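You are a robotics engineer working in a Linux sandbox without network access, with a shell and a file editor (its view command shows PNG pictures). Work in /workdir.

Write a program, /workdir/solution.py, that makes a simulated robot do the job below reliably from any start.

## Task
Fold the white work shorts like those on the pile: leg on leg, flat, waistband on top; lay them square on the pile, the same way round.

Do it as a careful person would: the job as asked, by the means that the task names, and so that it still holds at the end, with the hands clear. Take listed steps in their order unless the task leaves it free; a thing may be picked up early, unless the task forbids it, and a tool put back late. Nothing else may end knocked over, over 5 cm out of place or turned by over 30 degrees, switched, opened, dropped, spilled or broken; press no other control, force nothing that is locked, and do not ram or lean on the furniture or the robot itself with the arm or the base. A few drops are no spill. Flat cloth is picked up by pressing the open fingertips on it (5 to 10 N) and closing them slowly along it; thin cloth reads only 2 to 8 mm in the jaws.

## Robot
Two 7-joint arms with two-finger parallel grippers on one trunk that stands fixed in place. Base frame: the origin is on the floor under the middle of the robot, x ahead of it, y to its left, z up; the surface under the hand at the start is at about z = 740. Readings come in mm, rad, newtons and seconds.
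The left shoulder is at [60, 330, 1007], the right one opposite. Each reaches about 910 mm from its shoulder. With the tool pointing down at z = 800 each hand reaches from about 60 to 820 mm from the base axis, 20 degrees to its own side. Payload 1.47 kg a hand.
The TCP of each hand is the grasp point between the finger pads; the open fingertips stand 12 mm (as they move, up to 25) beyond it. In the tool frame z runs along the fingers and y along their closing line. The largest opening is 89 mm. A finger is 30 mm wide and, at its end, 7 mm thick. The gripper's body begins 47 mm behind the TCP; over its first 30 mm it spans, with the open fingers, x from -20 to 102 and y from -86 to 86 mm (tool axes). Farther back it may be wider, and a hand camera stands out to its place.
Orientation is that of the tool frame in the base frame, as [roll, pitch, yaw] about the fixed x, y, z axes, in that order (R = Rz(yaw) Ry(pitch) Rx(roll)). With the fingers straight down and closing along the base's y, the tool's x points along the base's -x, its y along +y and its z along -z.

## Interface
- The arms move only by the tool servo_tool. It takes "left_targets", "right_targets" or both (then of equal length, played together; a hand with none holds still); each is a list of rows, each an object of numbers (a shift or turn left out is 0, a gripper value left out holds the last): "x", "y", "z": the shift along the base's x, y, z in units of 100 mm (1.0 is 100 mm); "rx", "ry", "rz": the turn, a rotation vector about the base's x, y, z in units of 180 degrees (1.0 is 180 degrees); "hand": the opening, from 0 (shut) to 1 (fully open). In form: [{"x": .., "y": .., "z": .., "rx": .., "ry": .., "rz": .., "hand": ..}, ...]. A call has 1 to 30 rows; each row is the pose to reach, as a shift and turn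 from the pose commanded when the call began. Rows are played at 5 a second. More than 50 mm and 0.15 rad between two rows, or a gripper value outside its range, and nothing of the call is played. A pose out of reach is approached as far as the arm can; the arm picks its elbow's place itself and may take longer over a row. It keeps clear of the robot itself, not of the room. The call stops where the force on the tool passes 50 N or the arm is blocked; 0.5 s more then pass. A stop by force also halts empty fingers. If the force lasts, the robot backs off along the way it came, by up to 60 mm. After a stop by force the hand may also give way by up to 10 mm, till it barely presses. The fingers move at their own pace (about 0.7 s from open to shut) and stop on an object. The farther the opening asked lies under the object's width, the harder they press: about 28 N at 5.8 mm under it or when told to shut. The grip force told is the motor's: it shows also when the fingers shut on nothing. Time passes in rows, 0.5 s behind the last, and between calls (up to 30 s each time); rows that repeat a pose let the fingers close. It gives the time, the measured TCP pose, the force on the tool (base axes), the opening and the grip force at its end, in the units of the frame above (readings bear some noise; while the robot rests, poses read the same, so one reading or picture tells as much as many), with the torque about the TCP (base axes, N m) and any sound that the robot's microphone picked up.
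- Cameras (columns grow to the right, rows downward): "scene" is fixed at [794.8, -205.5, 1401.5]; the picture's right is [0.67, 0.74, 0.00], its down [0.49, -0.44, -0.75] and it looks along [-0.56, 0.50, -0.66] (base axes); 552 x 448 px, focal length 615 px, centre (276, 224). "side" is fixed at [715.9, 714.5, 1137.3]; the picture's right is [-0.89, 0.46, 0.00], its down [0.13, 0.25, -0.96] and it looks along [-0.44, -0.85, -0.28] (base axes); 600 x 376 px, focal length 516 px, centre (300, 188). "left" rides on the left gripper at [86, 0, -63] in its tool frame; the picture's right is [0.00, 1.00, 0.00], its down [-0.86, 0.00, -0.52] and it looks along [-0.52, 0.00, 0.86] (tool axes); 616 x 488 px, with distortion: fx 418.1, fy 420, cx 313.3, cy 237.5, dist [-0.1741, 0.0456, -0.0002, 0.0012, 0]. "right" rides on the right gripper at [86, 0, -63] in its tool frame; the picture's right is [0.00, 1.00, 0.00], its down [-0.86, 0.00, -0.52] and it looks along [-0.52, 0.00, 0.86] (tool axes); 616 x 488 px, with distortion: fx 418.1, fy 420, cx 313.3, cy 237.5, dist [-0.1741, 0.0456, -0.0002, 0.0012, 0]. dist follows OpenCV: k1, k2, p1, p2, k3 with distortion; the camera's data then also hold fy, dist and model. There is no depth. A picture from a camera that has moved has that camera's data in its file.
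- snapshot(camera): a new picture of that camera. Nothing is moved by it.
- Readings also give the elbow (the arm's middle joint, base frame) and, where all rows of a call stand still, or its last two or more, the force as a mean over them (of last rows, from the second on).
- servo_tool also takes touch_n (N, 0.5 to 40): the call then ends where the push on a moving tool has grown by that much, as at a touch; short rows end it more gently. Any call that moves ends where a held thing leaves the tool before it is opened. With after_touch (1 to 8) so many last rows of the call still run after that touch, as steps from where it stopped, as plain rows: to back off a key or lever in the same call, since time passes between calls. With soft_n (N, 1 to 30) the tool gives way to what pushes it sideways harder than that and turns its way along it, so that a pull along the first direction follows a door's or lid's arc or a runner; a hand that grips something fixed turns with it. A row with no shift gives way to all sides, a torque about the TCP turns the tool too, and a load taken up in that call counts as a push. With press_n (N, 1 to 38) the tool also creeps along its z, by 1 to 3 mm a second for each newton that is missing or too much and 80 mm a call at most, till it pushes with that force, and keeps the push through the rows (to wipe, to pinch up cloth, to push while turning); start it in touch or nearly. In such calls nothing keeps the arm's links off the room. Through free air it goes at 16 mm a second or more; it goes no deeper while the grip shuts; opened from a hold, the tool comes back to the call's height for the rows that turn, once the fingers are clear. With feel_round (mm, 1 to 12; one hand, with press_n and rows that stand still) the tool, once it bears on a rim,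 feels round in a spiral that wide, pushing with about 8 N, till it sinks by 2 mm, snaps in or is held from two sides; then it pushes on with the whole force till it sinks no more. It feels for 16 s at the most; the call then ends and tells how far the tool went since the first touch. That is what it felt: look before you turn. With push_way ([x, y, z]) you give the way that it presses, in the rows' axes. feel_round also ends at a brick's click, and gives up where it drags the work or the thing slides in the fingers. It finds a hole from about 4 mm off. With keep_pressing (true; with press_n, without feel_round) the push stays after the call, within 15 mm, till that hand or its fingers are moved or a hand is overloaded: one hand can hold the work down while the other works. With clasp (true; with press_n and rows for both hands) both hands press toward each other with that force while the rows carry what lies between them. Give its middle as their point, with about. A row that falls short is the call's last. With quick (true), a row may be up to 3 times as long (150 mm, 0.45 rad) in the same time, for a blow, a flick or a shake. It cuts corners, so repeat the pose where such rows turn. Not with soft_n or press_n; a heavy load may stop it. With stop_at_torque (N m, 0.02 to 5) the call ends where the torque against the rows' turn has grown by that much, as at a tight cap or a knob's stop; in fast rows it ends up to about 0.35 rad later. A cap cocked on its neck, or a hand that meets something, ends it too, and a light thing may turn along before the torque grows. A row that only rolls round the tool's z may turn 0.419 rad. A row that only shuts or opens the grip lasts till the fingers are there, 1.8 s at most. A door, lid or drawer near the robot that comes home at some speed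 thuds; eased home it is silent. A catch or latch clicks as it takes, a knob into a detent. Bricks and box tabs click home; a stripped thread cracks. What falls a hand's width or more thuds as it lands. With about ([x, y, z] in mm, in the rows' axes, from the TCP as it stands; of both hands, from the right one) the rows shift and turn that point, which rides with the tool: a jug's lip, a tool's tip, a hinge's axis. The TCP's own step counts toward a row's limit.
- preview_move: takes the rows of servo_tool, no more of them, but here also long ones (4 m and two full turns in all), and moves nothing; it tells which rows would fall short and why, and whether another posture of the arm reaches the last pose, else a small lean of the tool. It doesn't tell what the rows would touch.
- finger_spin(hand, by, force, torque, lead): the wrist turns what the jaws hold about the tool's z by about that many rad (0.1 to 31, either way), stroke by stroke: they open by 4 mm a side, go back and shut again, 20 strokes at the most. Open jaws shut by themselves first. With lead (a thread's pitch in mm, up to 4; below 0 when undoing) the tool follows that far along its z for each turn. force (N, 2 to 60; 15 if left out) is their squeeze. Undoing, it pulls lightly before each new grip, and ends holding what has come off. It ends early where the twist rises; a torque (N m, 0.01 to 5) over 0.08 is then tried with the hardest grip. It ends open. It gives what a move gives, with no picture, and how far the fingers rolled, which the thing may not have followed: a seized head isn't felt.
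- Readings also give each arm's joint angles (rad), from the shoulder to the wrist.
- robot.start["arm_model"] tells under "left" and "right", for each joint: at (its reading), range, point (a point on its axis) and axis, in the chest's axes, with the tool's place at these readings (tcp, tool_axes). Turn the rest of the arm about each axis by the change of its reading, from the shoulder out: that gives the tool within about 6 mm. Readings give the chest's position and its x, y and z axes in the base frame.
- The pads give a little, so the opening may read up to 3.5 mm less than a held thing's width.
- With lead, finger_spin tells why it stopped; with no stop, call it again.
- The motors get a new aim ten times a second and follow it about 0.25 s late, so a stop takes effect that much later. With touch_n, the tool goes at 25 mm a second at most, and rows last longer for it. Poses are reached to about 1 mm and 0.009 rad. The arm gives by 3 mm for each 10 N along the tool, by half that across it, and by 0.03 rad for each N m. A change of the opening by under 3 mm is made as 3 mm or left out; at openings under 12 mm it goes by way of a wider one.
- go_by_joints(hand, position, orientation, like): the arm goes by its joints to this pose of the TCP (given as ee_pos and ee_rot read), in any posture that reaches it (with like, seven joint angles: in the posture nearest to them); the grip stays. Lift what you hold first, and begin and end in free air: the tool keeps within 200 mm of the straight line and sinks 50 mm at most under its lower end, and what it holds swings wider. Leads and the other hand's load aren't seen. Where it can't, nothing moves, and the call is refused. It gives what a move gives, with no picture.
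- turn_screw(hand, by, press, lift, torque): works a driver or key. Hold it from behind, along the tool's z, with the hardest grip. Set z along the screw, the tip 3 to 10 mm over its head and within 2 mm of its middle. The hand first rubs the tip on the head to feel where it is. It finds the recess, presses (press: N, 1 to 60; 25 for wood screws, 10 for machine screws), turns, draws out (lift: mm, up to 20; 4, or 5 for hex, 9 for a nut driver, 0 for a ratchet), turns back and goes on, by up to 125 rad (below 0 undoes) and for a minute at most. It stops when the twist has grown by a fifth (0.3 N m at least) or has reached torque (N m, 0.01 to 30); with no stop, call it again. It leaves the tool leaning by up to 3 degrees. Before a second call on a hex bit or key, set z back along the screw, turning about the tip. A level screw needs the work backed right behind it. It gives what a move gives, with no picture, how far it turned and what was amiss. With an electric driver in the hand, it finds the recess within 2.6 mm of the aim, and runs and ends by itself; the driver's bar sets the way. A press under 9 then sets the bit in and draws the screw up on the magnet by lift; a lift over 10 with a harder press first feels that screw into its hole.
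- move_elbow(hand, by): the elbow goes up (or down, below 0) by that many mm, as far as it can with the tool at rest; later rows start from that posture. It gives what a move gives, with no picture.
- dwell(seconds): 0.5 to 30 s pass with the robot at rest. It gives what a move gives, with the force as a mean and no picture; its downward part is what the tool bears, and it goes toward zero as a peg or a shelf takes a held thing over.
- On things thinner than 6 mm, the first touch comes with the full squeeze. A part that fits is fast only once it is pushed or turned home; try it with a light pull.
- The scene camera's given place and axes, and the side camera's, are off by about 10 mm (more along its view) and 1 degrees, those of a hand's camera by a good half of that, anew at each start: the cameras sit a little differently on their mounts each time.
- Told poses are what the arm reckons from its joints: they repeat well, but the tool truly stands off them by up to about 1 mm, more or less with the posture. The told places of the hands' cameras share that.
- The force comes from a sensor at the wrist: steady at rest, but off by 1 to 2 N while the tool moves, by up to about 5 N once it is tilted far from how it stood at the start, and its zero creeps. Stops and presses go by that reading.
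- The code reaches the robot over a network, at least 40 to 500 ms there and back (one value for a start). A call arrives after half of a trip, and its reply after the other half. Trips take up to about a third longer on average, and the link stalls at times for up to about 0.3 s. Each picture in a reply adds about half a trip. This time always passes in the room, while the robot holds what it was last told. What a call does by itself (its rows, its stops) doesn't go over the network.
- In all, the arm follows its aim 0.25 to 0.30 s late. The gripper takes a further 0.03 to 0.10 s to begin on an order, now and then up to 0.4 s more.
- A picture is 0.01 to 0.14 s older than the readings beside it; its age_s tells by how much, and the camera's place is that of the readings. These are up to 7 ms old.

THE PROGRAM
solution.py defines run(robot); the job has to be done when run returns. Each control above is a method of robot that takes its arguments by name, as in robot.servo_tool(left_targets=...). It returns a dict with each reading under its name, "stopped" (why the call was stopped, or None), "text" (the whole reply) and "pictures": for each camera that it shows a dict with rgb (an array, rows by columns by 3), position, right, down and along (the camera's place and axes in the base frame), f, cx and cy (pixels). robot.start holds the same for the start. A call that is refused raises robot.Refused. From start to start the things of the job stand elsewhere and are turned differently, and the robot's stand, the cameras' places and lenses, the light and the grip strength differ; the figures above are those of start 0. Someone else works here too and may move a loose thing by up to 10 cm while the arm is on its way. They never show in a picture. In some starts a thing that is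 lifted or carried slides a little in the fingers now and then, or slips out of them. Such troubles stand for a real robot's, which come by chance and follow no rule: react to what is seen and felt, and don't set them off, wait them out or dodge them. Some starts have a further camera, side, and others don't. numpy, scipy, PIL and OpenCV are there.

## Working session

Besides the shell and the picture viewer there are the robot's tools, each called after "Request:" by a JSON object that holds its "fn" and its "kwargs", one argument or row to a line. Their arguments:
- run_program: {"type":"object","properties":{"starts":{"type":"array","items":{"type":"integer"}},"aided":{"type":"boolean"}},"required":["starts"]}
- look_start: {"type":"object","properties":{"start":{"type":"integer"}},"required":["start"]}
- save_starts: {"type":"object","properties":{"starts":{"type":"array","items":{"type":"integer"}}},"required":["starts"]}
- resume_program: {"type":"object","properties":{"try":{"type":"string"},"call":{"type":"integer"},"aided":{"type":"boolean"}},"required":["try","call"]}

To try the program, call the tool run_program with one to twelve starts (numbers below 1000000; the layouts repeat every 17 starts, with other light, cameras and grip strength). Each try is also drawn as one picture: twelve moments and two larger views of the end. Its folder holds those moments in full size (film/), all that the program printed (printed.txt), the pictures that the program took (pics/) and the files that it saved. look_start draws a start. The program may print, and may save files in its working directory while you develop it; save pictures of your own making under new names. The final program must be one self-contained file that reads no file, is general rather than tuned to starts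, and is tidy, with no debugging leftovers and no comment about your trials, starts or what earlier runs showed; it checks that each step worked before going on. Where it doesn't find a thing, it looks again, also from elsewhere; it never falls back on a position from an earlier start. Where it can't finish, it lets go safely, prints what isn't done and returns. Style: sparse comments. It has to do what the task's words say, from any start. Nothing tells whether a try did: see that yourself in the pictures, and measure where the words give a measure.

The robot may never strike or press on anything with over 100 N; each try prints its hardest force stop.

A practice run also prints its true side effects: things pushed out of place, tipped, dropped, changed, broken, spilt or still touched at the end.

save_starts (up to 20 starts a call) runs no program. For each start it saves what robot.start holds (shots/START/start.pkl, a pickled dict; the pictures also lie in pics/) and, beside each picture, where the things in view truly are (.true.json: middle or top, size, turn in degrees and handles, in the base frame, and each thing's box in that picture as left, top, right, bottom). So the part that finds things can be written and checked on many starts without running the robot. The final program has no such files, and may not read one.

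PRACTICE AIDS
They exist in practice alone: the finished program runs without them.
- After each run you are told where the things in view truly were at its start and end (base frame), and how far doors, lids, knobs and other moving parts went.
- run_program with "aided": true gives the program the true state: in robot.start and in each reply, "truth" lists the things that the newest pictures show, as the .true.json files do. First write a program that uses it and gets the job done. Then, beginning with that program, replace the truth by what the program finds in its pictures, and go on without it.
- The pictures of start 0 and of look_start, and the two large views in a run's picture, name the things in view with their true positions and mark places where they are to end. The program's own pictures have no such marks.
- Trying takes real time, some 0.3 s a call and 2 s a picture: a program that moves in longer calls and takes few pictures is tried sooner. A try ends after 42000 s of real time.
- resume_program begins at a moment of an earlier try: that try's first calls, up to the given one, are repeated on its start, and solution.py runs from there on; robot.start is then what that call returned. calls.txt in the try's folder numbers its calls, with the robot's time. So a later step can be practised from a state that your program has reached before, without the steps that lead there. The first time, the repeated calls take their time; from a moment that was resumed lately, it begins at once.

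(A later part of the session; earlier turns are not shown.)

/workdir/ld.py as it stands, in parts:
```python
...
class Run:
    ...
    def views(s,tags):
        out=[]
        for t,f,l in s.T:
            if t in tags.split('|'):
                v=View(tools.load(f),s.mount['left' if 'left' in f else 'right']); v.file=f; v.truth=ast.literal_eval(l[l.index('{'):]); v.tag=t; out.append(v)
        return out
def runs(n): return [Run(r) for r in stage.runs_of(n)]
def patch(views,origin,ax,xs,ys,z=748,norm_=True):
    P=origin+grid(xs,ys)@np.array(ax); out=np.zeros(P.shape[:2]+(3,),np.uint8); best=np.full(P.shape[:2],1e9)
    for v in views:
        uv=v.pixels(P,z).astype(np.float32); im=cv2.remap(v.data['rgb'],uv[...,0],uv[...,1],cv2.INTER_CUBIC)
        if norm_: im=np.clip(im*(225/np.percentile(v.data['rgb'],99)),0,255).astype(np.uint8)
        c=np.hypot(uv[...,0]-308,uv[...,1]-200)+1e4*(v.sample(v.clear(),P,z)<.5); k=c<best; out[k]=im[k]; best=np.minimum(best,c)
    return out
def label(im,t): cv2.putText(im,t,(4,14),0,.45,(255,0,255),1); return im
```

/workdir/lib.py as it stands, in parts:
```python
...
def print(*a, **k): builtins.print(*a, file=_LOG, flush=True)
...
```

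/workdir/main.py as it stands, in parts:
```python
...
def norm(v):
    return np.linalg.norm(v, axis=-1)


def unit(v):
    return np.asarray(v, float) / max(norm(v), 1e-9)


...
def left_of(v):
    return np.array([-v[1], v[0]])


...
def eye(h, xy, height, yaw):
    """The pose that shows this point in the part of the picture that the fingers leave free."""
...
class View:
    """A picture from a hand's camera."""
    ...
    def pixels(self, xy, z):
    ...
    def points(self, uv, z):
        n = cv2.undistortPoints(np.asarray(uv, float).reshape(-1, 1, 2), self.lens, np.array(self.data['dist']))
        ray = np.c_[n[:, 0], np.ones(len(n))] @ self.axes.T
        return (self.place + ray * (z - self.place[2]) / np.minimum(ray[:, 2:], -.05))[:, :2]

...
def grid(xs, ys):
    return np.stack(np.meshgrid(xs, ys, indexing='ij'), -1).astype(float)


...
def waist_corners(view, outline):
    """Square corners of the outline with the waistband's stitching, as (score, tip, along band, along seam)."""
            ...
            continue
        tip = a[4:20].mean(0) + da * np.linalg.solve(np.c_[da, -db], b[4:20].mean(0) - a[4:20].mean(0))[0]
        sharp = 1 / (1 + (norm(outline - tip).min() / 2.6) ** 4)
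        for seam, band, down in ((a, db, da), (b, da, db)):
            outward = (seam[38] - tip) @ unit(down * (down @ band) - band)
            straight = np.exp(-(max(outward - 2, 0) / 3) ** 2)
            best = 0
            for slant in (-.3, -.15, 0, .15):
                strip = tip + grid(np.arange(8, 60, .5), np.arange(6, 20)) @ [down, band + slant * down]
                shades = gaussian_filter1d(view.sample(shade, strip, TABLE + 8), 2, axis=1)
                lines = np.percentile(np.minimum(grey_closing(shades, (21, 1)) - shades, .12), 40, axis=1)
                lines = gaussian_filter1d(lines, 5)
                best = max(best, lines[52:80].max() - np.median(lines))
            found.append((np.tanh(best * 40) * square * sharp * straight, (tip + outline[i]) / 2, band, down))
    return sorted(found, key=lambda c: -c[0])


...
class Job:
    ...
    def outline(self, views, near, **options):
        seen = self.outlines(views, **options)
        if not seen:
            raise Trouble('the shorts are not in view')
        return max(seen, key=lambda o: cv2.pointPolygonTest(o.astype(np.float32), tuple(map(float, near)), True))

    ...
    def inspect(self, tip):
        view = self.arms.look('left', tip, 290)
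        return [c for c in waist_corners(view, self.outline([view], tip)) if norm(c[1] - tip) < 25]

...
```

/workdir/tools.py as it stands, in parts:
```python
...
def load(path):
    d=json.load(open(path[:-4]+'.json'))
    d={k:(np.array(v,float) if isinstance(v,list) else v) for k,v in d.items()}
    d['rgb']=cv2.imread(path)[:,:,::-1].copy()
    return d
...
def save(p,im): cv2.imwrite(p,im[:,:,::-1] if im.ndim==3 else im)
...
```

View /workdir/pics/s1.png

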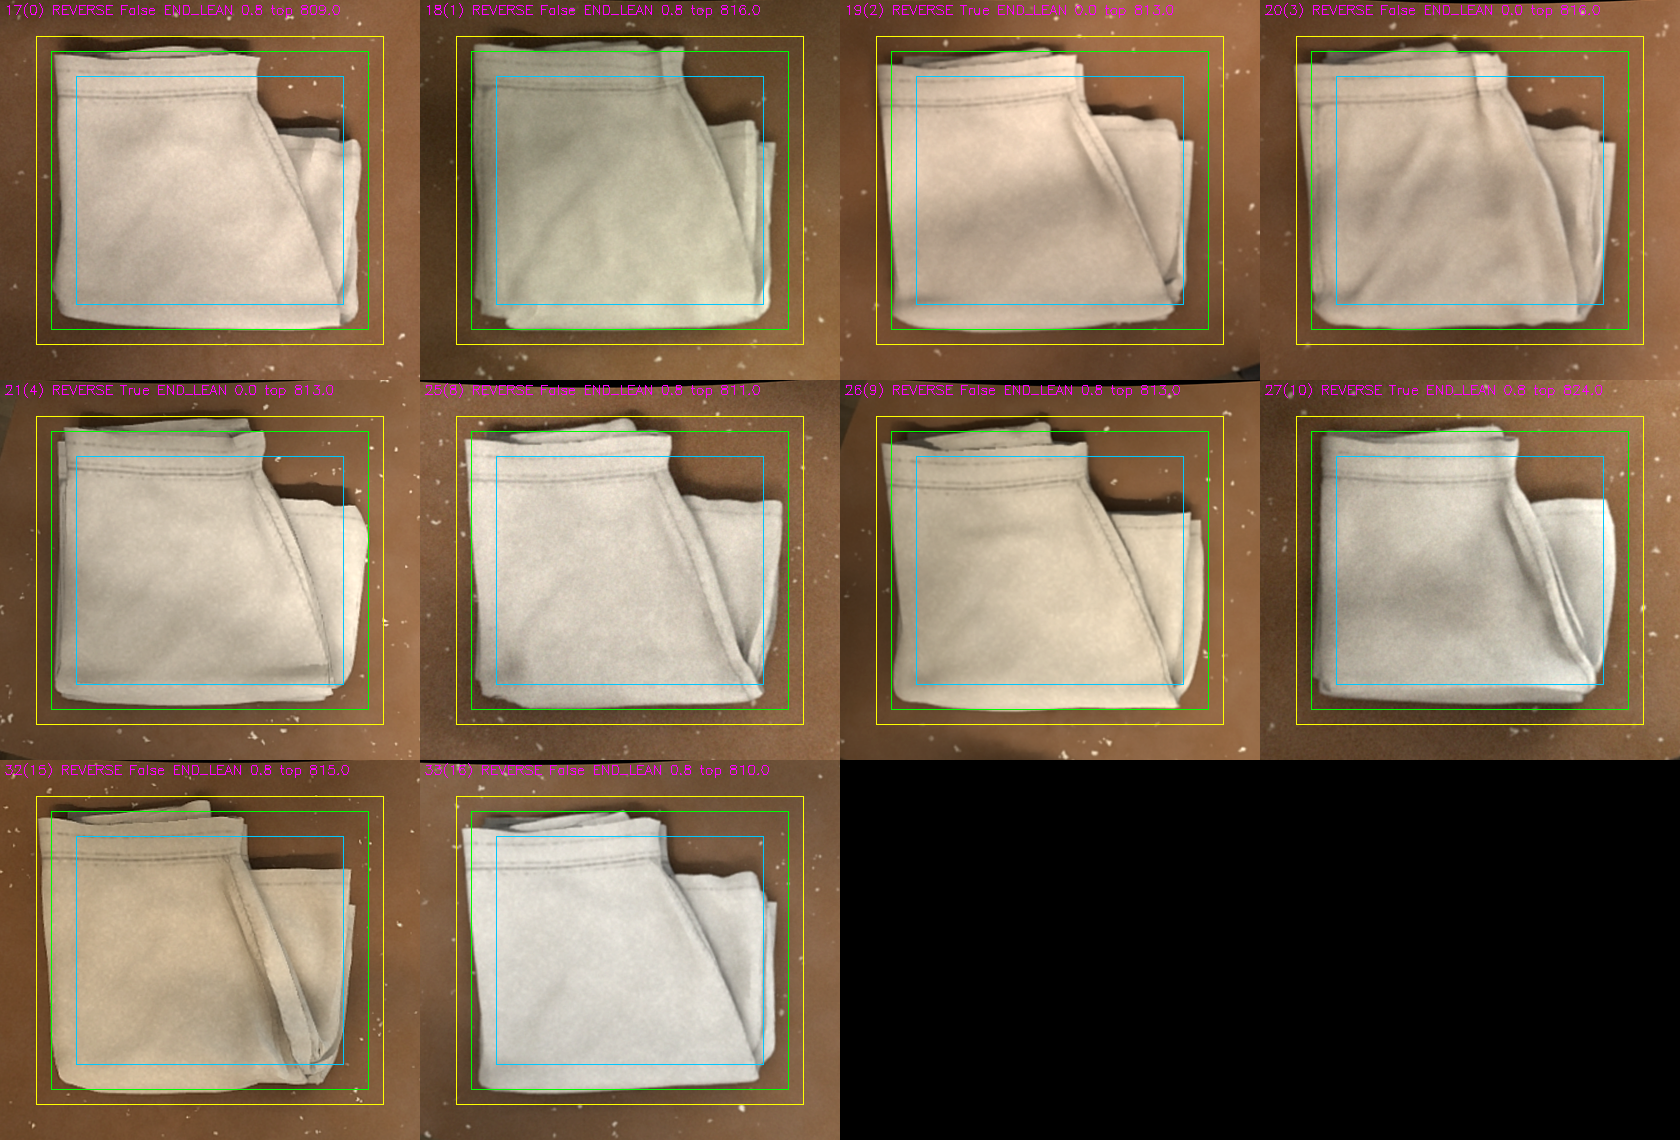

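```bash
cd /workdir && grep -v "^snap\|= waist_c\|= inspect\|= mount" runs/010_start28/log.txt | sed 's/ real [0-9]*//' | cut -c1-215 | sed -n '18,75p'
```

```text
14 work/find_first_corner servo t 19.7 | l [522, -156, 1170] [-0.81, 0.27, -0.29] F0.5 w88.8 q[0.4, 0.5, 0.6, 1.0, -0.4, 1.3, 0.1] | r [370, -451, 1150] [-0.0, 0.5, -0.0] F0.2 w88.8 q[-0.5, -0.8, -0.0, 2.4, 0.2, 1.2
16 find_first_corner/inspect servo t 22.0 | l [627, -120, 941] [-0.67, 0.28, -0.22] F0.5 w88.8 q[0.3, 0.7, 0.5, 1.3, -0.4, 0.9, 0.2] | r [370, -450, 1150] [0.01, 0.5, -0.0] F0.1 w88.8 q[-0.5, -0.8, -0.0, 2.4, 0.2, 1
18 find_first_corner/inspect servo t 24.1 | l [437, -240, 940] [-0.98, 0.2, -0.3] F0.1 w88.8 q[0.5, 0.6, 0.7, 1.5, -0.5, 0.8, 0.3] | r [370, -450, 1150] [-0.0, 0.5, -0.0] F0.5 w88.8 q[-0.5, -0.8, -0.0, 2.4, 0.2, 1.2
20 find_first_corner/inspect servo t 26.3 | l [628, -122, 941] [-0.67, 0.28, -0.23] F0.6 w88.8 q[0.3, 0.7, 0.5, 1.3, -0.4, 0.9, 0.2] | r [370, -451, 1150] [0.0, 0.5, 0.0] F0.3 w88.8 q[-0.5, -0.8, -0.0, 2.4, 0.2, 1.2
= find_first_corner None
22 work/shake_out servo t 28.5 | l [492, -125, 1245] [-0.81, 0.32, -0.34] F0.7 w88.8 q[0.4, 0.4, 0.7, 1.0, -0.3, 1.4, 0.1] | r [370, -449, 1150] [-0.0, 0.49, -0.01] F0.1 w88.8 q[-0.5, -0.8, -0.0, 2.4, 0.2, 1.2, -0.5
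24 shake_out/take servo t 31.0 | l [597, -73, 892] [-0.43, -0.0, 0.0] F0.9 w48.7 q[0.4, 0.9, 0.5, 1.1, -0.4, 1.3, 0.4]
25 shake_out/take servo t 32.4 | l [597, -74, 786] [-0.44, -0.0, 0.0] F1.5 w48.7 q[0.4, 1.0, 0.4, 1.2, -0.4, 1.1, 0.4]
26 shake_out/take servo t 34.3 | l [598, -74, 773] [-0.43, 0.0, -0.01] F2.7 w48.7 q[0.3, 1.0, 0.5, 1.2, -0.4, 1.0, 0.4]
27 shake_out/take servo t 36.0 | l [597, -75, 774] [-0.44, 0.0, -0.01] F5.9 w3.1 q[0.4, 1.0, 0.5, 1.2, -0.4, 1.0, 0.4]
= take None
28 shake_out/trail servo t 37.5 | l [598, -73, 889] [-0.43, -0.0, 0.0] F0.8 w2.7 q[0.4, 0.9, 0.5, 1.1, -0.4, 1.3, 0.4]
29 shake_out/trail servo t 44.4 | l [722, 39, 920] [0.3, 0.33, -0.13] F0.7 w2.7 q[0.1, 0.7, 0.5, 1.3, -0.4, 0.8, 0.9]
30 shake_out/trail servo t 46.1 | l [825, 110, 799] [0.31, 0.46, -0.13] F1.2 w2.7 q[0.1, 1.1, 0.3, 1.0, -0.5, 0.6, 0.8]
= trail None
31 work/shake_out servo t 47.5 | l [826, 111, 799] [0.3, 0.47, -0.13] F0.2 w39.7 q[0.1, 1.1, 0.3, 1.0, -0.5, 0.6, 0.8]
32 work/shake_out servo t 49.1 | l [849, 126, 909] [0.3, 0.47, -0.13] F0.8 w39.7 q[0.1, 1.1, 0.4, 0.7, -0.4, 0.9, 0.7]
= shake_out None
33 work/locate_shorts servo t 51.2 | l [518, 100, 1250] [0.0, 0.36, 0.0] F1.2 w88.8 q[-0.1, -0.0, 0.6, 1.3, -0.2, 1.5, 0.5] | r [371, -450, 1150] [-0.0, 0.5, 0.0] F0.2 w88.8 q[-0.5, -0.8, -0.0, 2.4, 0.2, 1.2, -0.5]
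= locate_shorts None
35 work/find_first_corner servo t 53.3 | l [516, 8, 1170] [-0.62, 0.29, -0.21] F0.5 w88.8 q[-0.0, 0.0, 0.7, 1.6, -0.0, 1.2, 0.0] | r [369, -450, 1150] [0.0, 0.5, 0.01] F0.4 w88.8 q[-0.5, -0.8, -0.0, 2.4, 0.2, 1.2, -
37 find_first_corner/inspect servo t 55.6 | l [498, -138, 941] [-0.81, 0.25, -0.26] F0.4 w88.8 q[0.3, 0.4, 0.6, 1.8, -0.4, 0.7, 0.3] | r [370, -450, 1151] [0.01, 0.5, -0.0] F0.3 w88.8 q[-0.5, -0.8, -0.0, 2.4, 0.2, 1
39 find_first_corner/inspect servo t 57.8 | l [659, -88, 942] [-0.61, 0.29, -0.21] F0.3 w88.8 q[0.3, 0.7, 0.5, 1.3, -0.5, 0.9, 0.2] | r [370, -449, 1149] [-0.0, 0.51, -0.0] F0.4 w88.8 q[-0.5, -0.8, -0.0, 2.4, 0.2, 1
41 find_first_corner/inspect servo t 59.9 | l [639, 160, 939] [-0.28, 0.34, -0.1] F0.4 w88.8 q[-0.2, 0.3, 0.5, 1.9, -0.2, 0.6, 0.2] | r [371, -450, 1150] [-0.0, 0.5, -0.01] F0.1 w88.8 q[-0.5, -0.8, -0.0, 2.4, 0.2, 1
43 find_first_corner/inspect servo t 61.8 | l [643, 158, 941] [-0.29, 0.34, -0.1] F0.4 w88.8 q[-0.2, 0.3, 0.5, 1.9, -0.2, 0.6, 0.2] | r [370, -450, 1150] [0.0, 0.5, 0.01] F0.2 w88.8 q[-0.5, -0.8, -0.0, 2.4, 0.2, 1.2
= find_first_corner [[697.85, 141.82], [0.99, 0.13], [0.0, -1.0]]
45 take_first_corner/take servo t 67.0 | l [705, 136, 894] [-3.06, 0.0, 0.0] F0.2 w48.7 q[0.9, 1.4, -1.8, 1.0, 1.6, 1.8, 3.1]
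   ! left hand out of reach, approached as far as the arm can: row 10 (row 10: joint 7 at its end (1 is at the shoulder); short by 2.0 mm and 0.052 rad)
46 take_first_corner/take servo t 68.8 | l [704, 135, 892] [-3.06, 0.0, 0.0] F0.3 w48.7 q[0.9, 1.4, -1.8, 1.0, 1.6, 1.8, 3.1]
   ! left hand out of reach, approached as far as the arm can: row 1 (row 1: joint 7 at its end (1 is at the shoulder); short by 4.0 mm and 0.349 rad)
= TROUBLE take the cloth is out of reach
= TROUBLE take_first_corner the cloth is out of reach
= TROUBLE spread the cloth is out of reach
47 work/let_go servo t 70.3 | l [705, 135, 892] [-3.06, 0.0, 0.0] F0.3 w39.7 q[0.9, 1.4, -1.8, 1.0, 1.6, 1.8, 3.1]
48 work/let_go servo t 71.3 | l [704, 135, 894] [-3.06, 0.0, 0.0] F0.3 w39.7 q[0.9, 1.4, -1.8, 1.0, 1.6, 1.8, 3.1]
   ! left hand out of reach, approached as far as the arm can: row 1 (row 1: joint 7 at its end (1 is at the shoulder); short by 26.0 mm and 0.0 rad)
49 work/let_go servo t 72.9 | l [703, 135, 896] [-3.05, 0.01, 0.0] F0.4 w88.8 q[0.9, 1.4, -1.8, 1.0, 1.6, 1.8, 3.1] | r [369, -450, 1150] [0.0, 0.5, 0.0] F0.1 w88.8 q[-0.5, -0.8, -0.0, 2.4, 0.2, 1.2, -0.5]
   ! left hand out of reach, approached as far as the arm can: row 1 (row 1: joint 7 at its end (1 is at the shoulder); short by 57.0 mm and 0.332 rad)
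50 work/let_go go_by t 77.9 | l [370, 450, 1150] [-0.0, 0.5, -0.0] F0.8 w88.8 q[-0.5, -0.8, -0.0, 2.4, 0.2, 1.2, -0.5]
51 work/let_go servo t 78.9 | l [370, 450, 1150] [-0.0, 0.5, -0.0] F0.6 w88.8 q[-0.5, -0.8, -0.0, 2.4, 0.2, 1.2, -0.5]
= let_go None
52 work/locate_shorts servo t 80.9 | l [518, 101, 1252] [0.0, 0.36, 0.01] F0.9 w88.8 q[-0.5, -0.0, 1.1, 1.3, -0.2, 1.5, 0.5] | r [370, -450, 1150] [0.0, 0.5, 0.0] F0.3 w88.8 q[-0.5, -0.8, -0.0, 2.4, 0.2, 1.2, -0.5]
= locate_shorts None
54 work/shake_out servo t 82.9 | l [517, 7, 1250] [-0.62, 0.3, -0.2] F0.3 w88.8 q[-0.3, 0.3, 1.2, 1.2, -0.3, 1.5, 0.2] | r [370, -450, 1150] [-0.01, 0.5, -0.01] F0.2 w88.8 q[-0.5, -0.8, -0.0, 2.4, 0.2, 1.2, -0.5]
56 shake_out/take servo t 86.3 | l [818, 138, 890] [-0.3, 0.37, -0.12] F0.3 w48.7 q[-0.1, 1.1, 0.7, 0.9, -0.7, 0.9, 0.2]
57 shake_out/take servo t 87.7 | l [826, 136, 786] [-0.31, 0.35, -0.11] F0.4 w48.7 q[-0.0, 1.3, 0.6, 0.8, -0.7, 0.8, 0.2]
58 shake_out/take servo t 89.6 | l [827, 135, 770] [-0.3, 0.34, -0.11] F1.6 w48.7 q[-0.0, 1.3, 0.6, 0.8, -0.7, 0.8, 0.2]
59 shake_out/take servo t 91.6 | l [827, 135, 771] [-0.31, 0.34, -0.12] F6.5 w2.7 q[-0.0, 1.3, 0.6, 0.8, -0.7, 0.8, 0.2]
= take None
60 shake_out/trail servo t 93.1 | l [826, 135, 884] [-0.31, 0.4, -0.09] F1.8 w2.7 q[-0.0, 1.1, 0.6, 0.9, -0.7, 0.9, 0.2]
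61 shake_out/trail servo t 100.7 | l [618, -30, 1043] [0.3, 0.21, -0.12] F0.9 w2.7 q[-1.9, -0.7, 2.0, 1.2, 0.7, 1.3, 0.5]
62 shake_out/trail servo t 103.2 | l [826, 110, 800] [0.3, 0.46, -0.13] F0.6 w2.7 q[-2.5, -1.3, 2.3, 1.0, 1.1, 0.8, 0.2]
= trail None
63 work/shake_out servo t 104.6 | l [826, 110, 800] [0.3, 0.46, -0.13] F0.8 w39.7 q[-2.5, -1.3, 2.3, 1.0, 1.1, 0.8, 0.2]
64 work/shake_out servo t 106.0 | l [849, 125, 909] [0.3, 0.46, -0.13] F0.2 w39.7 q[-2.6, -1.2, 2.2, 0.7, 1.0, 1.0, 0.3]
= shake_out None
= TROUBLE work the shorts could not be folded
65 let_go servo t 107.1 | l [850, 125, 910] [0.3, 0.46, -0.13] F0.4 w39.7 q[-2.6, -1.2, 2.2, 0.7, 1.0, 1.0, 0.3]
```

```bash
cd /workdir && grep -v "^snap\|= waist_c\|= mount" runs/010_start22/log.txt | sed 's/ real [0-9]*//' | cut -c1-215 | grep -n "^=\|!" | cut -c1-200 | sed -n '8,60p'; python - <<'E'
from ld import *
for R in runs('010'):
    vs=R.views('measure_half')
    if not vs: continue
    o=np.array(vs[-1].truth['own_corners']); f=np.array(R.views('measure_flat')[-1].truth['own_corners']); m=np.array(R.views('fold_leg_on_leg')[-1].truth['own_corners'])
    hem=o[:2][np.argsort(-f[:2,1])]; wi=np.argsort(-f[2:,1]); w=o[2:][wi]; w1=m[2:][wi]
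    print(R.k,'hem top-low',(hem[0]-hem[1]),'waist top-low',(w[0]-w[1]),'after 1st flip',w1[0]-w1[1],'low moved',w[1]-f[2:][wi][1],'neck',np.array(vs[-1].truth['neck'])-w[1])
E
```

```text
17:= survey None
20:= inspect [[0.77, [619.0, 21.6], [-0.7, -0.71], [-0.62, 0.79]], [0.12, [619.0, 21.6], [-0.62, 0.79], [-0.7, -0.71]]]
22:= inspect [[0.68, [619.0, 21.22], [-0.72, -0.7], [-0.64, 0.77]], [0.03, [619.0, 21.22], [-0.64, 0.77], [-0.72, -0.7]]]
23:= find_first_corner [[619.0, 21.22], [-0.72, -0.7], [-0.64, 0.77]]
28:= take None
29:= take_first_corner 1.57
33:= trail None
39:= take None
40:= take_second_corner -1.57
47:= lay_flat {left: [746.0, 113.78], right: [746.0, -258.58]}
50:= measure_flat {waist: {left: [746.8, 110.52], right: [751.84, -269.48]}, frame: [[1.0, 0.01], [-0.01, 1.0]], top: [749.32, -79.48], hem: {left: [285.22, 178.07], right: [287.3, -305.57]}, lack: {l
55:= take None
61:= measure_flat {waist: {left: [722.5, 85.7], right: [746.52, -277.73]}, frame: [[1.0, 0.07], [-0.07, 1.0]], top: [734.51, -96.01], hem: {left: [286.95, 170.81], right: [298.03, -380.61]}, lack: {le
62:= smooth_leg {waist: {left: [722.5, 85.7], right: [746.52, -277.73]}, frame: [[1.0, 0.07], [-0.07, 1.0]], top: [734.51, -96.01], hem: {left: [286.95, 170.81], right: [298.03, -380.61]}, lack: {left
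63:= spread None
65:= locate_shorts None
68:= inspect [[0.02, [722.35, 82.66], [-0.86, -0.5], [0.38, -0.92]], [0.0, [722.35, 82.66], [0.38, -0.92], [-0.86, -0.5]]]
70:= inspect [[0.4, [283.7, 165.25], [0.95, 0.31], [0.18, -0.98]], [0.08, [283.7, 165.25], [0.18, -0.98], [0.95, 0.31]]]
72:= inspect [[0.04, [300.23, -377.81], [-0.49, 0.87], [0.99, 0.11]], [0.01, [300.23, -377.81], [0.99, 0.11], [-0.49, 0.87]]]
74:= inspect [[0.47, [284.46, 165.56], [0.95, 0.3], [0.2, -0.98]], [0.03, [284.46, 165.56], [0.2, -0.98], [0.95, 0.3]]]
75:= find_first_corner [[284.46, 165.56], [0.95, 0.3], [0.2, -0.98]]
78:   ! left hand out of reach, approached as far as the arm can: row 1 (row 1: the arm would meet the robot's body; short by 5.0 mm and 0.349 rad)
79:= TROUBLE take the cloth is out of reach
80:= TROUBLE take_first_corner the cloth is out of reach
81:= TROUBLE spread the cloth is out of reach
84:   ! left hand out of reach, approached as far as the arm can: row 1 (row 1: the arm would meet the robot's body; short by 24.0 mm and 0.0 rad)
86:   ! left hand out of reach, approached as far as the arm can: row 1 (row 1: the arm would meet the robot's body; short by 44.0 mm and 0.314 rad)
89:= let_go None
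91:= locate_shorts None
97:= take None
101:= trail None
104:= shake_out None
105:= TROUBLE work the shorts could not be folded
109:= let_go None
17 hem top-low [-10. -19.  11.] waist top-low [-10. -35.  11.] after 1st flip [  5. -22.  14.] low moved [13.  6. -5.] neck [ -4. 154.  20.]
18 hem top-low [11. -9. 18.] waist top-low [  0. -30.  20.] after 1st flip [14.  5. 28.] low moved [15. 15.  0.] neck [-16. 156.  20.]
19 hem top-low [13.  5. 17.] waist top-low [-3.  5. 20.] after 1st flip [20. 18. 10.] low moved [13.  0. -3.] neck [  1. 176.   1.]
20 hem top-low [ 0. -5. 15.] waist top-low [-12. -24.  20.] after 1st flip [ 8.  2. 27.] low moved [16. 10.  0.] neck [-13. 155.  20.]
21 hem top-low [ 1.  7. 19.] waist top-low [-10.  -2.  24.] after 1st flip [ 8. 13. 27.] low moved [19.  6.  0.] neck [-12. 168.  16.]
25 hem top-low [ 1. 11. 17.] waist top-low [ -7. -28.  12.] after 1st flip [16. -2. 19.] low moved [ 6.  8. -4.] neck [  3. 152.   7.]
26 hem top-low [ 6. -8. 10.] waist top-low [ -9. -21.  12.] after 1st flip [-2.  7. 18.] low moved [17. 13. -8.] neck [ -3. 159.  14.]
27 hem top-low [-5.  8. 16.] waist top-low [-12. -11.  15.] after 1st flip [ 4.  5. 19.] low moved [12. -5. -4.] neck [  5. 169.   2.]
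32 hem top-low [ 6. -2. 18.] waist top-low [-9. -8. 13.] after 1st flip [19. 12. 12.] low moved [ 7. -1. -5.] neck [  5. 163.  -7.]
33 hem top-low [ -4. -17.  13.] waist top-low [ -6. -27.   1.] after 1st flip [23.  1.  8.] low moved [ 14.   5. -11.] neck [  3. 155.  -5.]
```

```bash
cd /workdir && grep "= waist_c\|= inspect" runs/010_start28/log.txt | head -7 | cut -c1-260; python - <<'E'
from ld import *
ims=[]
R=Run('runs/010_start28')
for v in R.views('find_first_corner|inspect')[:4]+R.views('find_first_corner')[1:2]:
    ims.append(label(cv2.resize(v.data['rgb'],(416,330)),v.tag))
ims.append(label(cv2.resize(Run('runs/010_start20').views('inspect')[-1].data['rgb'],(416,330)),'20'))
for k in (22,25,20):
    R=Run(f'runs/010_start{k}'); vs=R.views('measure_flat')
    for i in range(0,len(vs)-1,2):
        mid=(vs[i].points([[308,200]],740)[0]+vs[i+1].points([[308,200]],740)[0])/2
        ims.append(label(patch(vs[i:i+2],mid,np.eye(2),np.arange(360,-300,-2.),np.arange(416,-416,-2.)),f'{R.k} #{i//2}'))
tools.save('pics/s1.png',tools.grid(ims,4,416,330))
E
```

```text
= waist_corners [[0.18, [672.8, -156.65], [-0.61, -0.79], [-0.76, 0.65]], [0.01, [468.94, -288.99], [1.0, 0.08], [-0.47, 0.88]], [0.0, [672.8, -156.65], [-0.76, 0.65], [-0.61, -0.79]], [0.0, [468.94, -288.99], [-0.47, 0.88], [1.0, 0.08]]]
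= waist_corners [[0.41, [672.73, -157.47], [-0.6, -0.8], [-0.79, 0.62]], [0.28, [607.78, -71.72], [-1.0, 0.05], [0.12, -0.99]], [0.25, [607.78, -71.72], [0.12, -0.99], [-1.0, 0.05]], [0.02, [672.73, -157.47], [-0.79, 0.62], [-0.6, -0.8]]]
= inspect [[0.41, [672.73, -157.47], [-0.6, -0.8], [-0.79, 0.62]], [0.02, [672.73, -157.47], [-0.79, 0.62], [-0.6, -0.8]]]
= waist_corners [[0.24, [471.97, -289.5], [0.93, 0.37], [-0.53, 0.85]], [0.0, [471.97, -289.5], [-0.53, 0.85], [0.93, 0.37]]]
= inspect [[0.24, [471.97, -289.5], [0.93, 0.37], [-0.53, 0.85]], [0.0, [471.97, -289.5], [-0.53, 0.85], [0.93, 0.37]]]
= waist_corners [[0.33, [672.13, -157.29], [-0.61, -0.79], [-0.78, 0.63]], [0.2, [609.14, -73.34], [-0.99, 0.17], [0.03, -1.0]], [0.07, [609.14, -73.34], [0.03, -1.0], [-0.99, 0.17]], [0.01, [672.13, -157.29], [-0.78, 0.63], [-0.61, -0.79]]]
= inspect [[0.33, [672.13, -157.29], [-0.61, -0.79], [-0.78, 0.63]], [0.01, [672.13, -157.29], [-0.78, 0.63], [-0.61, -0.79]]]
```

View /workdir/pics/s1.png

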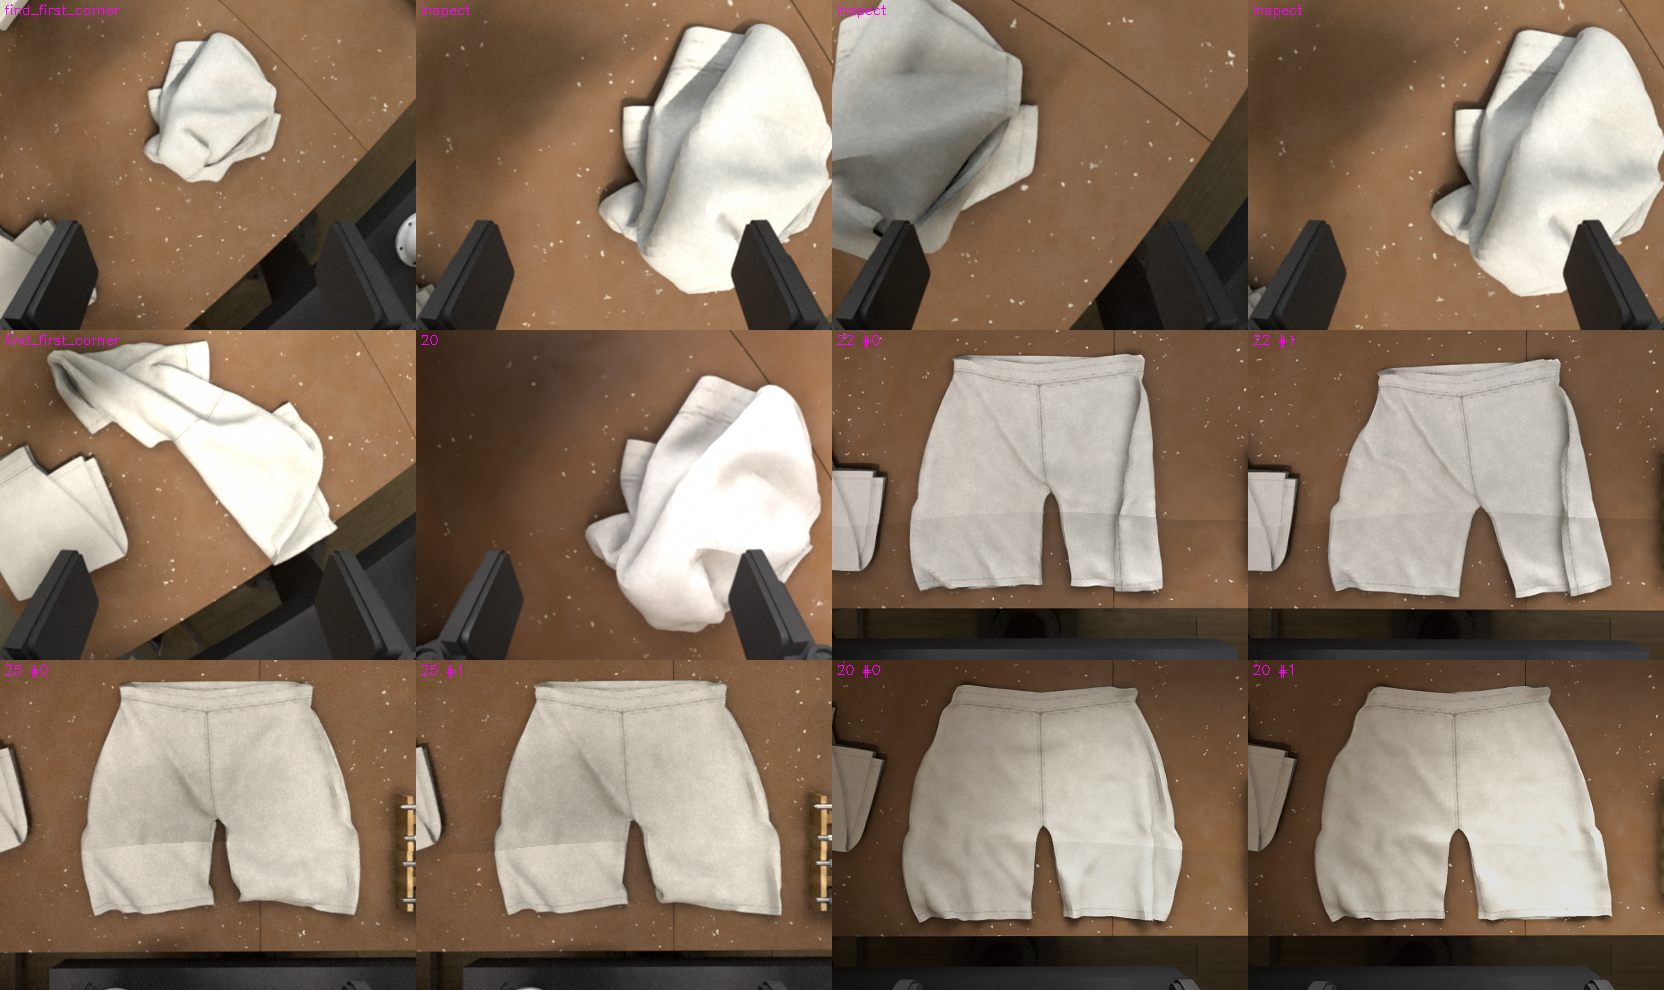

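```bash
cd /workdir && cat > tc3.py <<'E'
import sys,pickle,os
from ld import *
import main
if not os.path.exists('tc3.pkl'):
    D=[]
    for n in ('009','010'):
        for R in runs(n):
            for v in R.views('inspect|take_second_corner'):
                if 'own_corners' not in v.truth: continue
                c=v.points([[308,200]],740)[0]
                try: o=R.job.outline([v],c)
                except Trouble: continue
                D.append((R.k,v.tag,v,o))
    pickle.dump(D,open('tc3.pkl','wb'))
D=pickle.load(open('tc3.pkl','rb'))
def test(name,fn):
    View.colours=fn; out={}
    for k,tag,v,o in D:
        W=np.array(v.truth['own_corners'])[2:,:2]; N=np.array(v.truth['neck'][:2]); seen=[]
        for s,tip,band,seam in main.waist_corners(v,o):
            if any(norm(tip-t)<8 for t in seen): continue
            seen.append(tip); out.setdefault((tag[:4],bool(norm(W-tip).min()<24)),[]).append((round(float(s),2),k))
    print(name)
    for key,l in sorted(out.items()): print('  ',key,len(l),sorted(l,reverse=not key[1])[:9])
base=View.colours
test('base',base)
for a,b in ((.2,265),(.4,275),(.7,290)):
    def f(self,blur):
        g=cv2.GaussianBlur(self.data['rgb'].astype(np.float32),(0,0),blur); return (np.log(g+4)-a*np.log(b-g))/(1+a*140/(b-140))
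    test((a,b),f)
E
python tc3.py
```

```text
base
   ('insp', False) 92 [(0.98, 28), (0.97, 28), (0.83, 32), (0.7, 19), (0.59, 15), (0.47, 22), (0.44, 15), (0.42, 32), (0.41, 22)]
   ('insp', True) 57 [(0.02, 22), (0.33, 28), (0.41, 28), (0.43, 17), (0.48, 1), (0.51, 27), (0.62, 11), (0.64, 25), (0.66, 19)]
   ('take', False) 22 [(0.59, 20), (0.59, 14), (0.29, 13), (0.25, 11), (0.21, 22), (0.09, 14), (0.09, 3), (0.08, 13), (0.08, 7)]
   ('take', True) 24 [(0.18, 22), (0.2, 33), (0.33, 27), (0.39, 13), (0.41, 3), (0.41, 7), (0.42, 6), (0.45, 18), (0.49, 8)]
(0.2, 265)
   ('insp', False) 92 [(0.98, 28), (0.97, 28), (0.8, 32), (0.69, 19), (0.54, 15), (0.47, 22), (0.41, 22), (0.4, 32), (0.4, 15)]
   ('insp', True) 57 [(0.02, 22), (0.32, 28), (0.36, 28), (0.43, 17), (0.47, 1), (0.47, 27), (0.6, 11), (0.64, 19), (0.64, 25)]
   ('take', False) 22 [(0.59, 20), (0.52, 14), (0.29, 13), (0.28, 11), (0.21, 22), (0.1, 14), (0.09, 13), (0.09, 7), (0.09, 3)]
   ('take', True) 24 [(0.17, 22), (0.2, 33), (0.37, 27), (0.41, 3), (0.43, 6), (0.46, 13), (0.49, 18), (0.51, 7), (0.51, 8)]
(0.4, 275)
   ('insp', False) 92 [(0.98, 28), (0.97, 28), (0.78, 32), (0.69, 19), (0.51, 15), (0.47, 22), (0.41, 22), (0.38, 32), (0.38, 15)]
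   ('insp', True) 57 [(0.02, 22), (0.33, 28), (0.39, 28), (0.43, 17), (0.44, 27), (0.46, 1), (0.6, 11), (0.62, 19), (0.62, 27)]
   ('take', False) 22 [(0.59, 20), (0.49, 14), (0.29, 13), (0.29, 11), (0.21, 22), (0.1, 14), (0.09, 13), (0.09, 7), (0.09, 3)]
   ('take', True) 24 [(0.17, 22), (0.2, 33), (0.39, 27), (0.42, 3), (0.44, 6), (0.48, 13), (0.51, 18), (0.52, 8), (0.54, 7)]
(0.7, 290)
   ('insp', False) 92 [(0.98, 28), (0.97, 28), (0.75, 32), (0.67, 19), (0.48, 15), (0.47, 22), (0.41, 22), (0.37, 32), (0.36, 15)]
   ('insp', True) 57 [(0.02, 22), (0.33, 28), (0.41, 28), (0.43, 17), (0.43, 27), (0.46, 1), (0.6, 11), (0.6, 19), (0.6, 27)]
   ('take', False) 22 [(0.59, 20), (0.46, 14), (0.29, 13), (0.29, 11), (0.21, 22), (0.1, 14), (0.09, 13), (0.09, 7), (0.09, 7)]
   ('take', True) 24 [(0.17, 22), (0.2, 33), (0.4, 27), (0.42, 3), (0.44, 6), (0.49, 13), (0.52, 18), (0.53, 7), (0.53, 8)]
```

```bash
cd /workdir && python - <<'E'
import pickle
from ld import *
import main
D=pickle.load(open('tc3.pkl','rb')); L=[]
for k,tag,v,o in D:
    W=np.array(v.truth['own_corners'])[2:,:2]; seen=[]
    for s,tip,band,seam in main.waist_corners(v,o):
        if any(norm(tip-t)<8 for t in seen): continue
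        seen.append(tip); true=norm(W-tip).min()<24
        if (true and s<.5 and s>.1) or (not true and s>.33):
            mid=unit(band+seam); im=patch([v],tip,[-mid,left_of(-mid)],np.arange(30,-90,-.6),np.arange(60,-60,-.6),748)
            px=v.pixels(tip[None],748)[0]
            L.append((true,-s,label(im,f"{k} {tag[:4]} {'T' if true else 'F'} {s:.2f} {px[0]:.0f},{px[1]:.0f}")))
L.sort(key=lambda l:l[:2]); tools.save('pics/s1.png',tools.grid([l[2] for l in L],8,200,200))
E
```

```text
(no output)
```

View /workdir/pics/s1.png

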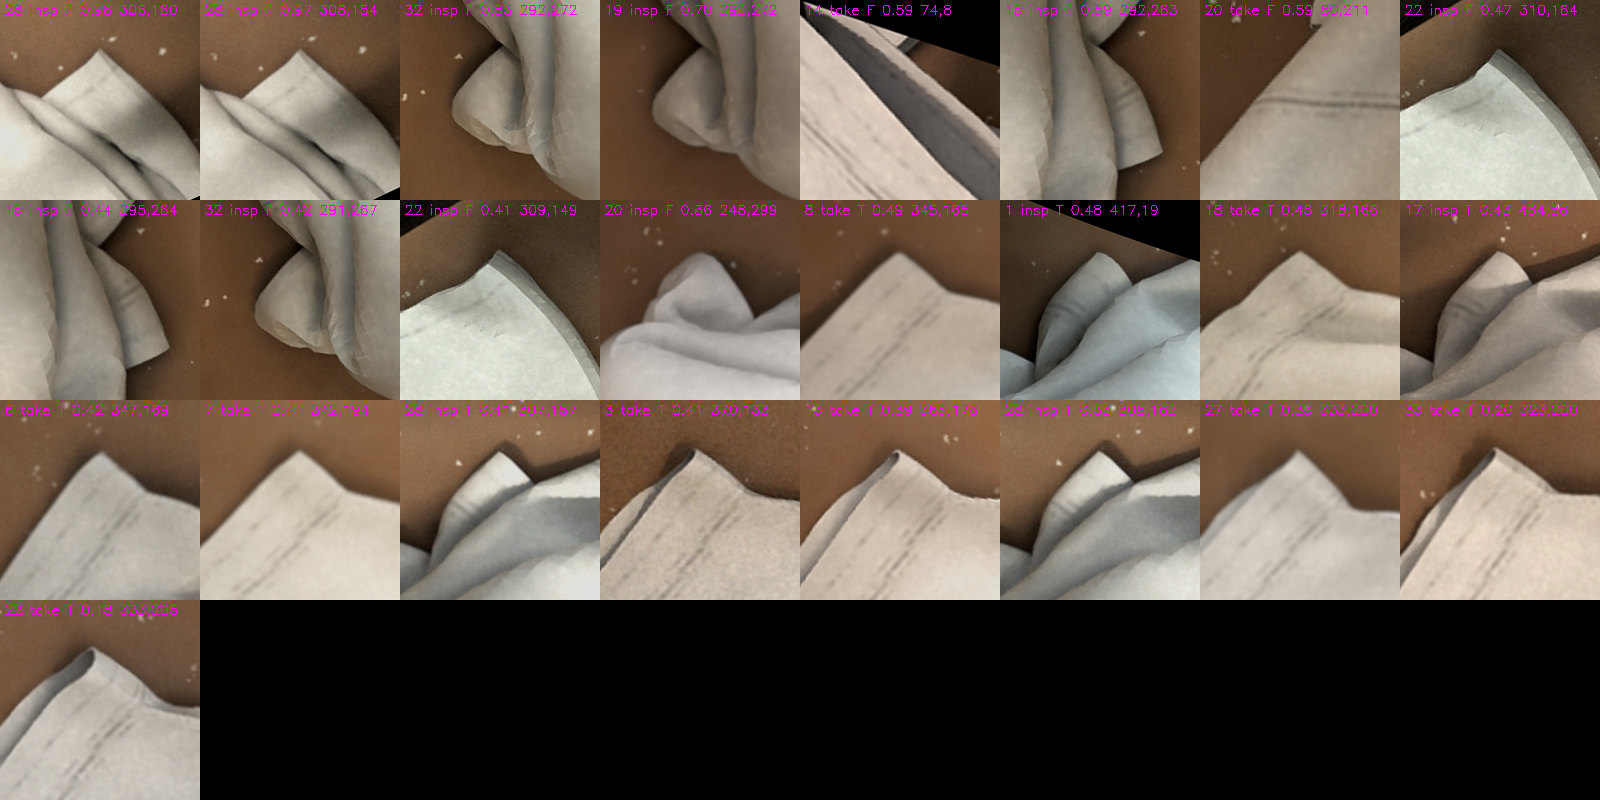

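```bash
cd /workdir && cat > tc4.py <<'E'
import pickle,inspect
from ld import *
import main
from scipy.ndimage import maximum_filter1d
D=pickle.load(open('tc3.pkl','rb')); src=inspect.getsource(main.waist_corners)
def test(name,*subs):
    s=src
    for a,b in subs: assert a in s,a; s=s.replace(a,b)
    G=dict(vars(main)); G['maximum_filter1d']=maximum_filter1d; exec(s,G); out={}
    for k,tag,v,o in D:
        W=np.array(v.truth['own_corners'])[2:,:2]; seen=[]
        for sc,tip,band,seam in G['waist_corners'](v,o):
            if any(norm(tip-t)<8 for t in seen): continue
            seen.append(tip)
            if norm(v.pixels(tip[None],748)[0]-(320,170))>(45 if tag=='inspect' else 150): continue
            out.setdefault((tag[:4],bool(norm(W-tip).min()<24)),[]).append(round(float(sc),2))
    print(name)
    for key,l in sorted(out.items()): print('  ',key,len(l),sorted(l,reverse=not key[1])[:8])
test('base')
deep=("lines = np.percentile(np.minimum(grey_closing(shades, (21, 1)) - shades, .12), 40, axis=1)","dips = grey_closing(shades, (21, 1)) - shades\n                lines = np.percentile(np.minimum(dips, .12) * (maximum_filter1d(dips, 21, axis=0) < DEEP), 40, axis=1)")
for d in (.2,.3): test(f'deep {d}',(deep[0],deep[1].replace('DEEP',str(d))))
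test('narrow',("np.arange(6, 20)","np.arange(4, 15)"))
test('narrow+close15',("np.arange(6, 20)","np.arange(4, 15)"),("(21, 1)","(15, 1)"))
test('narrow+dark',("np.arange(6, 20)","np.arange(4, 15)"),("best = max(best, lines[52:80].max() - np.median(lines))","even = np.exp(-(np.ptp(np.median(grey_closing(shades, (21, 1))[10:80], axis=1)) / .6) ** 4)\n                best = max(best, (lines[52:80].max() - np.median(lines)) * even)"))
test('narrow+hem',("np.arange(6, 20)","np.arange(4, 15)"),("lines[52:80].max() - np.median(lines)","lines[52:80].max() - lines[20:44].mean()"))
E
python tc4.py
```

```text
base
   ('insp', False) 26 [0.98, 0.97, 0.47, 0.41, 0.27, 0.26, 0.24, 0.21]
   ('insp', True) 51 [0.02, 0.33, 0.41, 0.51, 0.62, 0.64, 0.66, 0.67]
   ('take', True) 23 [0.18, 0.2, 0.33, 0.39, 0.41, 0.41, 0.42, 0.45]
deep 0.2
   ('insp', False) 26 [0.72, 0.49, 0.43, 0.27, 0.26, 0.24, 0.15, 0.14]
   ('insp', True) 51 [0.02, 0.35, 0.43, 0.59, 0.63, 0.65, 0.67, 0.67]
   ('take', True) 23 [0.2, 0.22, 0.33, 0.39, 0.41, 0.41, 0.42, 0.45]
deep 0.3
   ('insp', False) 26 [0.98, 0.97, 0.49, 0.43, 0.27, 0.26, 0.24, 0.15]
   ('insp', True) 51 [0.02, 0.34, 0.43, 0.58, 0.63, 0.65, 0.67, 0.67]
   ('take', True) 23 [0.2, 0.22, 0.33, 0.39, 0.41, 0.41, 0.42, 0.45]
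narrow
   ('insp', False) 26 [0.98, 0.97, 0.4, 0.27, 0.27, 0.26, 0.23, 0.16]
   ('insp', True) 51 [0.0, 0.33, 0.34, 0.39, 0.49, 0.49, 0.49, 0.5]
   ('take', True) 23 [0.23, 0.27, 0.33, 0.34, 0.35, 0.35, 0.36, 0.41]
narrow+close15
   ('insp', False) 26 [0.98, 0.96, 0.26, 0.25, 0.2, 0.18, 0.15, 0.15]
   ('insp', True) 51 [0.0, 0.34, 0.38, 0.43, 0.51, 0.51, 0.51, 0.52]
   ('take', True) 23 [0.11, 0.21, 0.29, 0.33, 0.35, 0.35, 0.37, 0.42]
narrow+dark
   ('insp', False) 26 [0.98, 0.97, 0.4, 0.27, 0.27, 0.26, 0.16, 0.15]
   ('insp', True) 51 [0.0, 0.21, 0.29, 0.31, 0.33, 0.35, 0.37, 0.39]
   ('take', True) 23 [0.23, 0.27, 0.33, 0.34, 0.35, 0.35, 0.36, 0.41]
narrow+hem
   ('insp', False) 26 [0.98, 0.97, 0.44, 0.32, 0.3, 0.26, 0.24, 0.17]
   ('insp', True) 51 [0.0, 0.34, 0.37, 0.49, 0.5, 0.54, 0.55, 0.55]
   ('take', True) 23 [0.23, 0.25, 0.32, 0.32, 0.36, 0.38, 0.39, 0.42]
```

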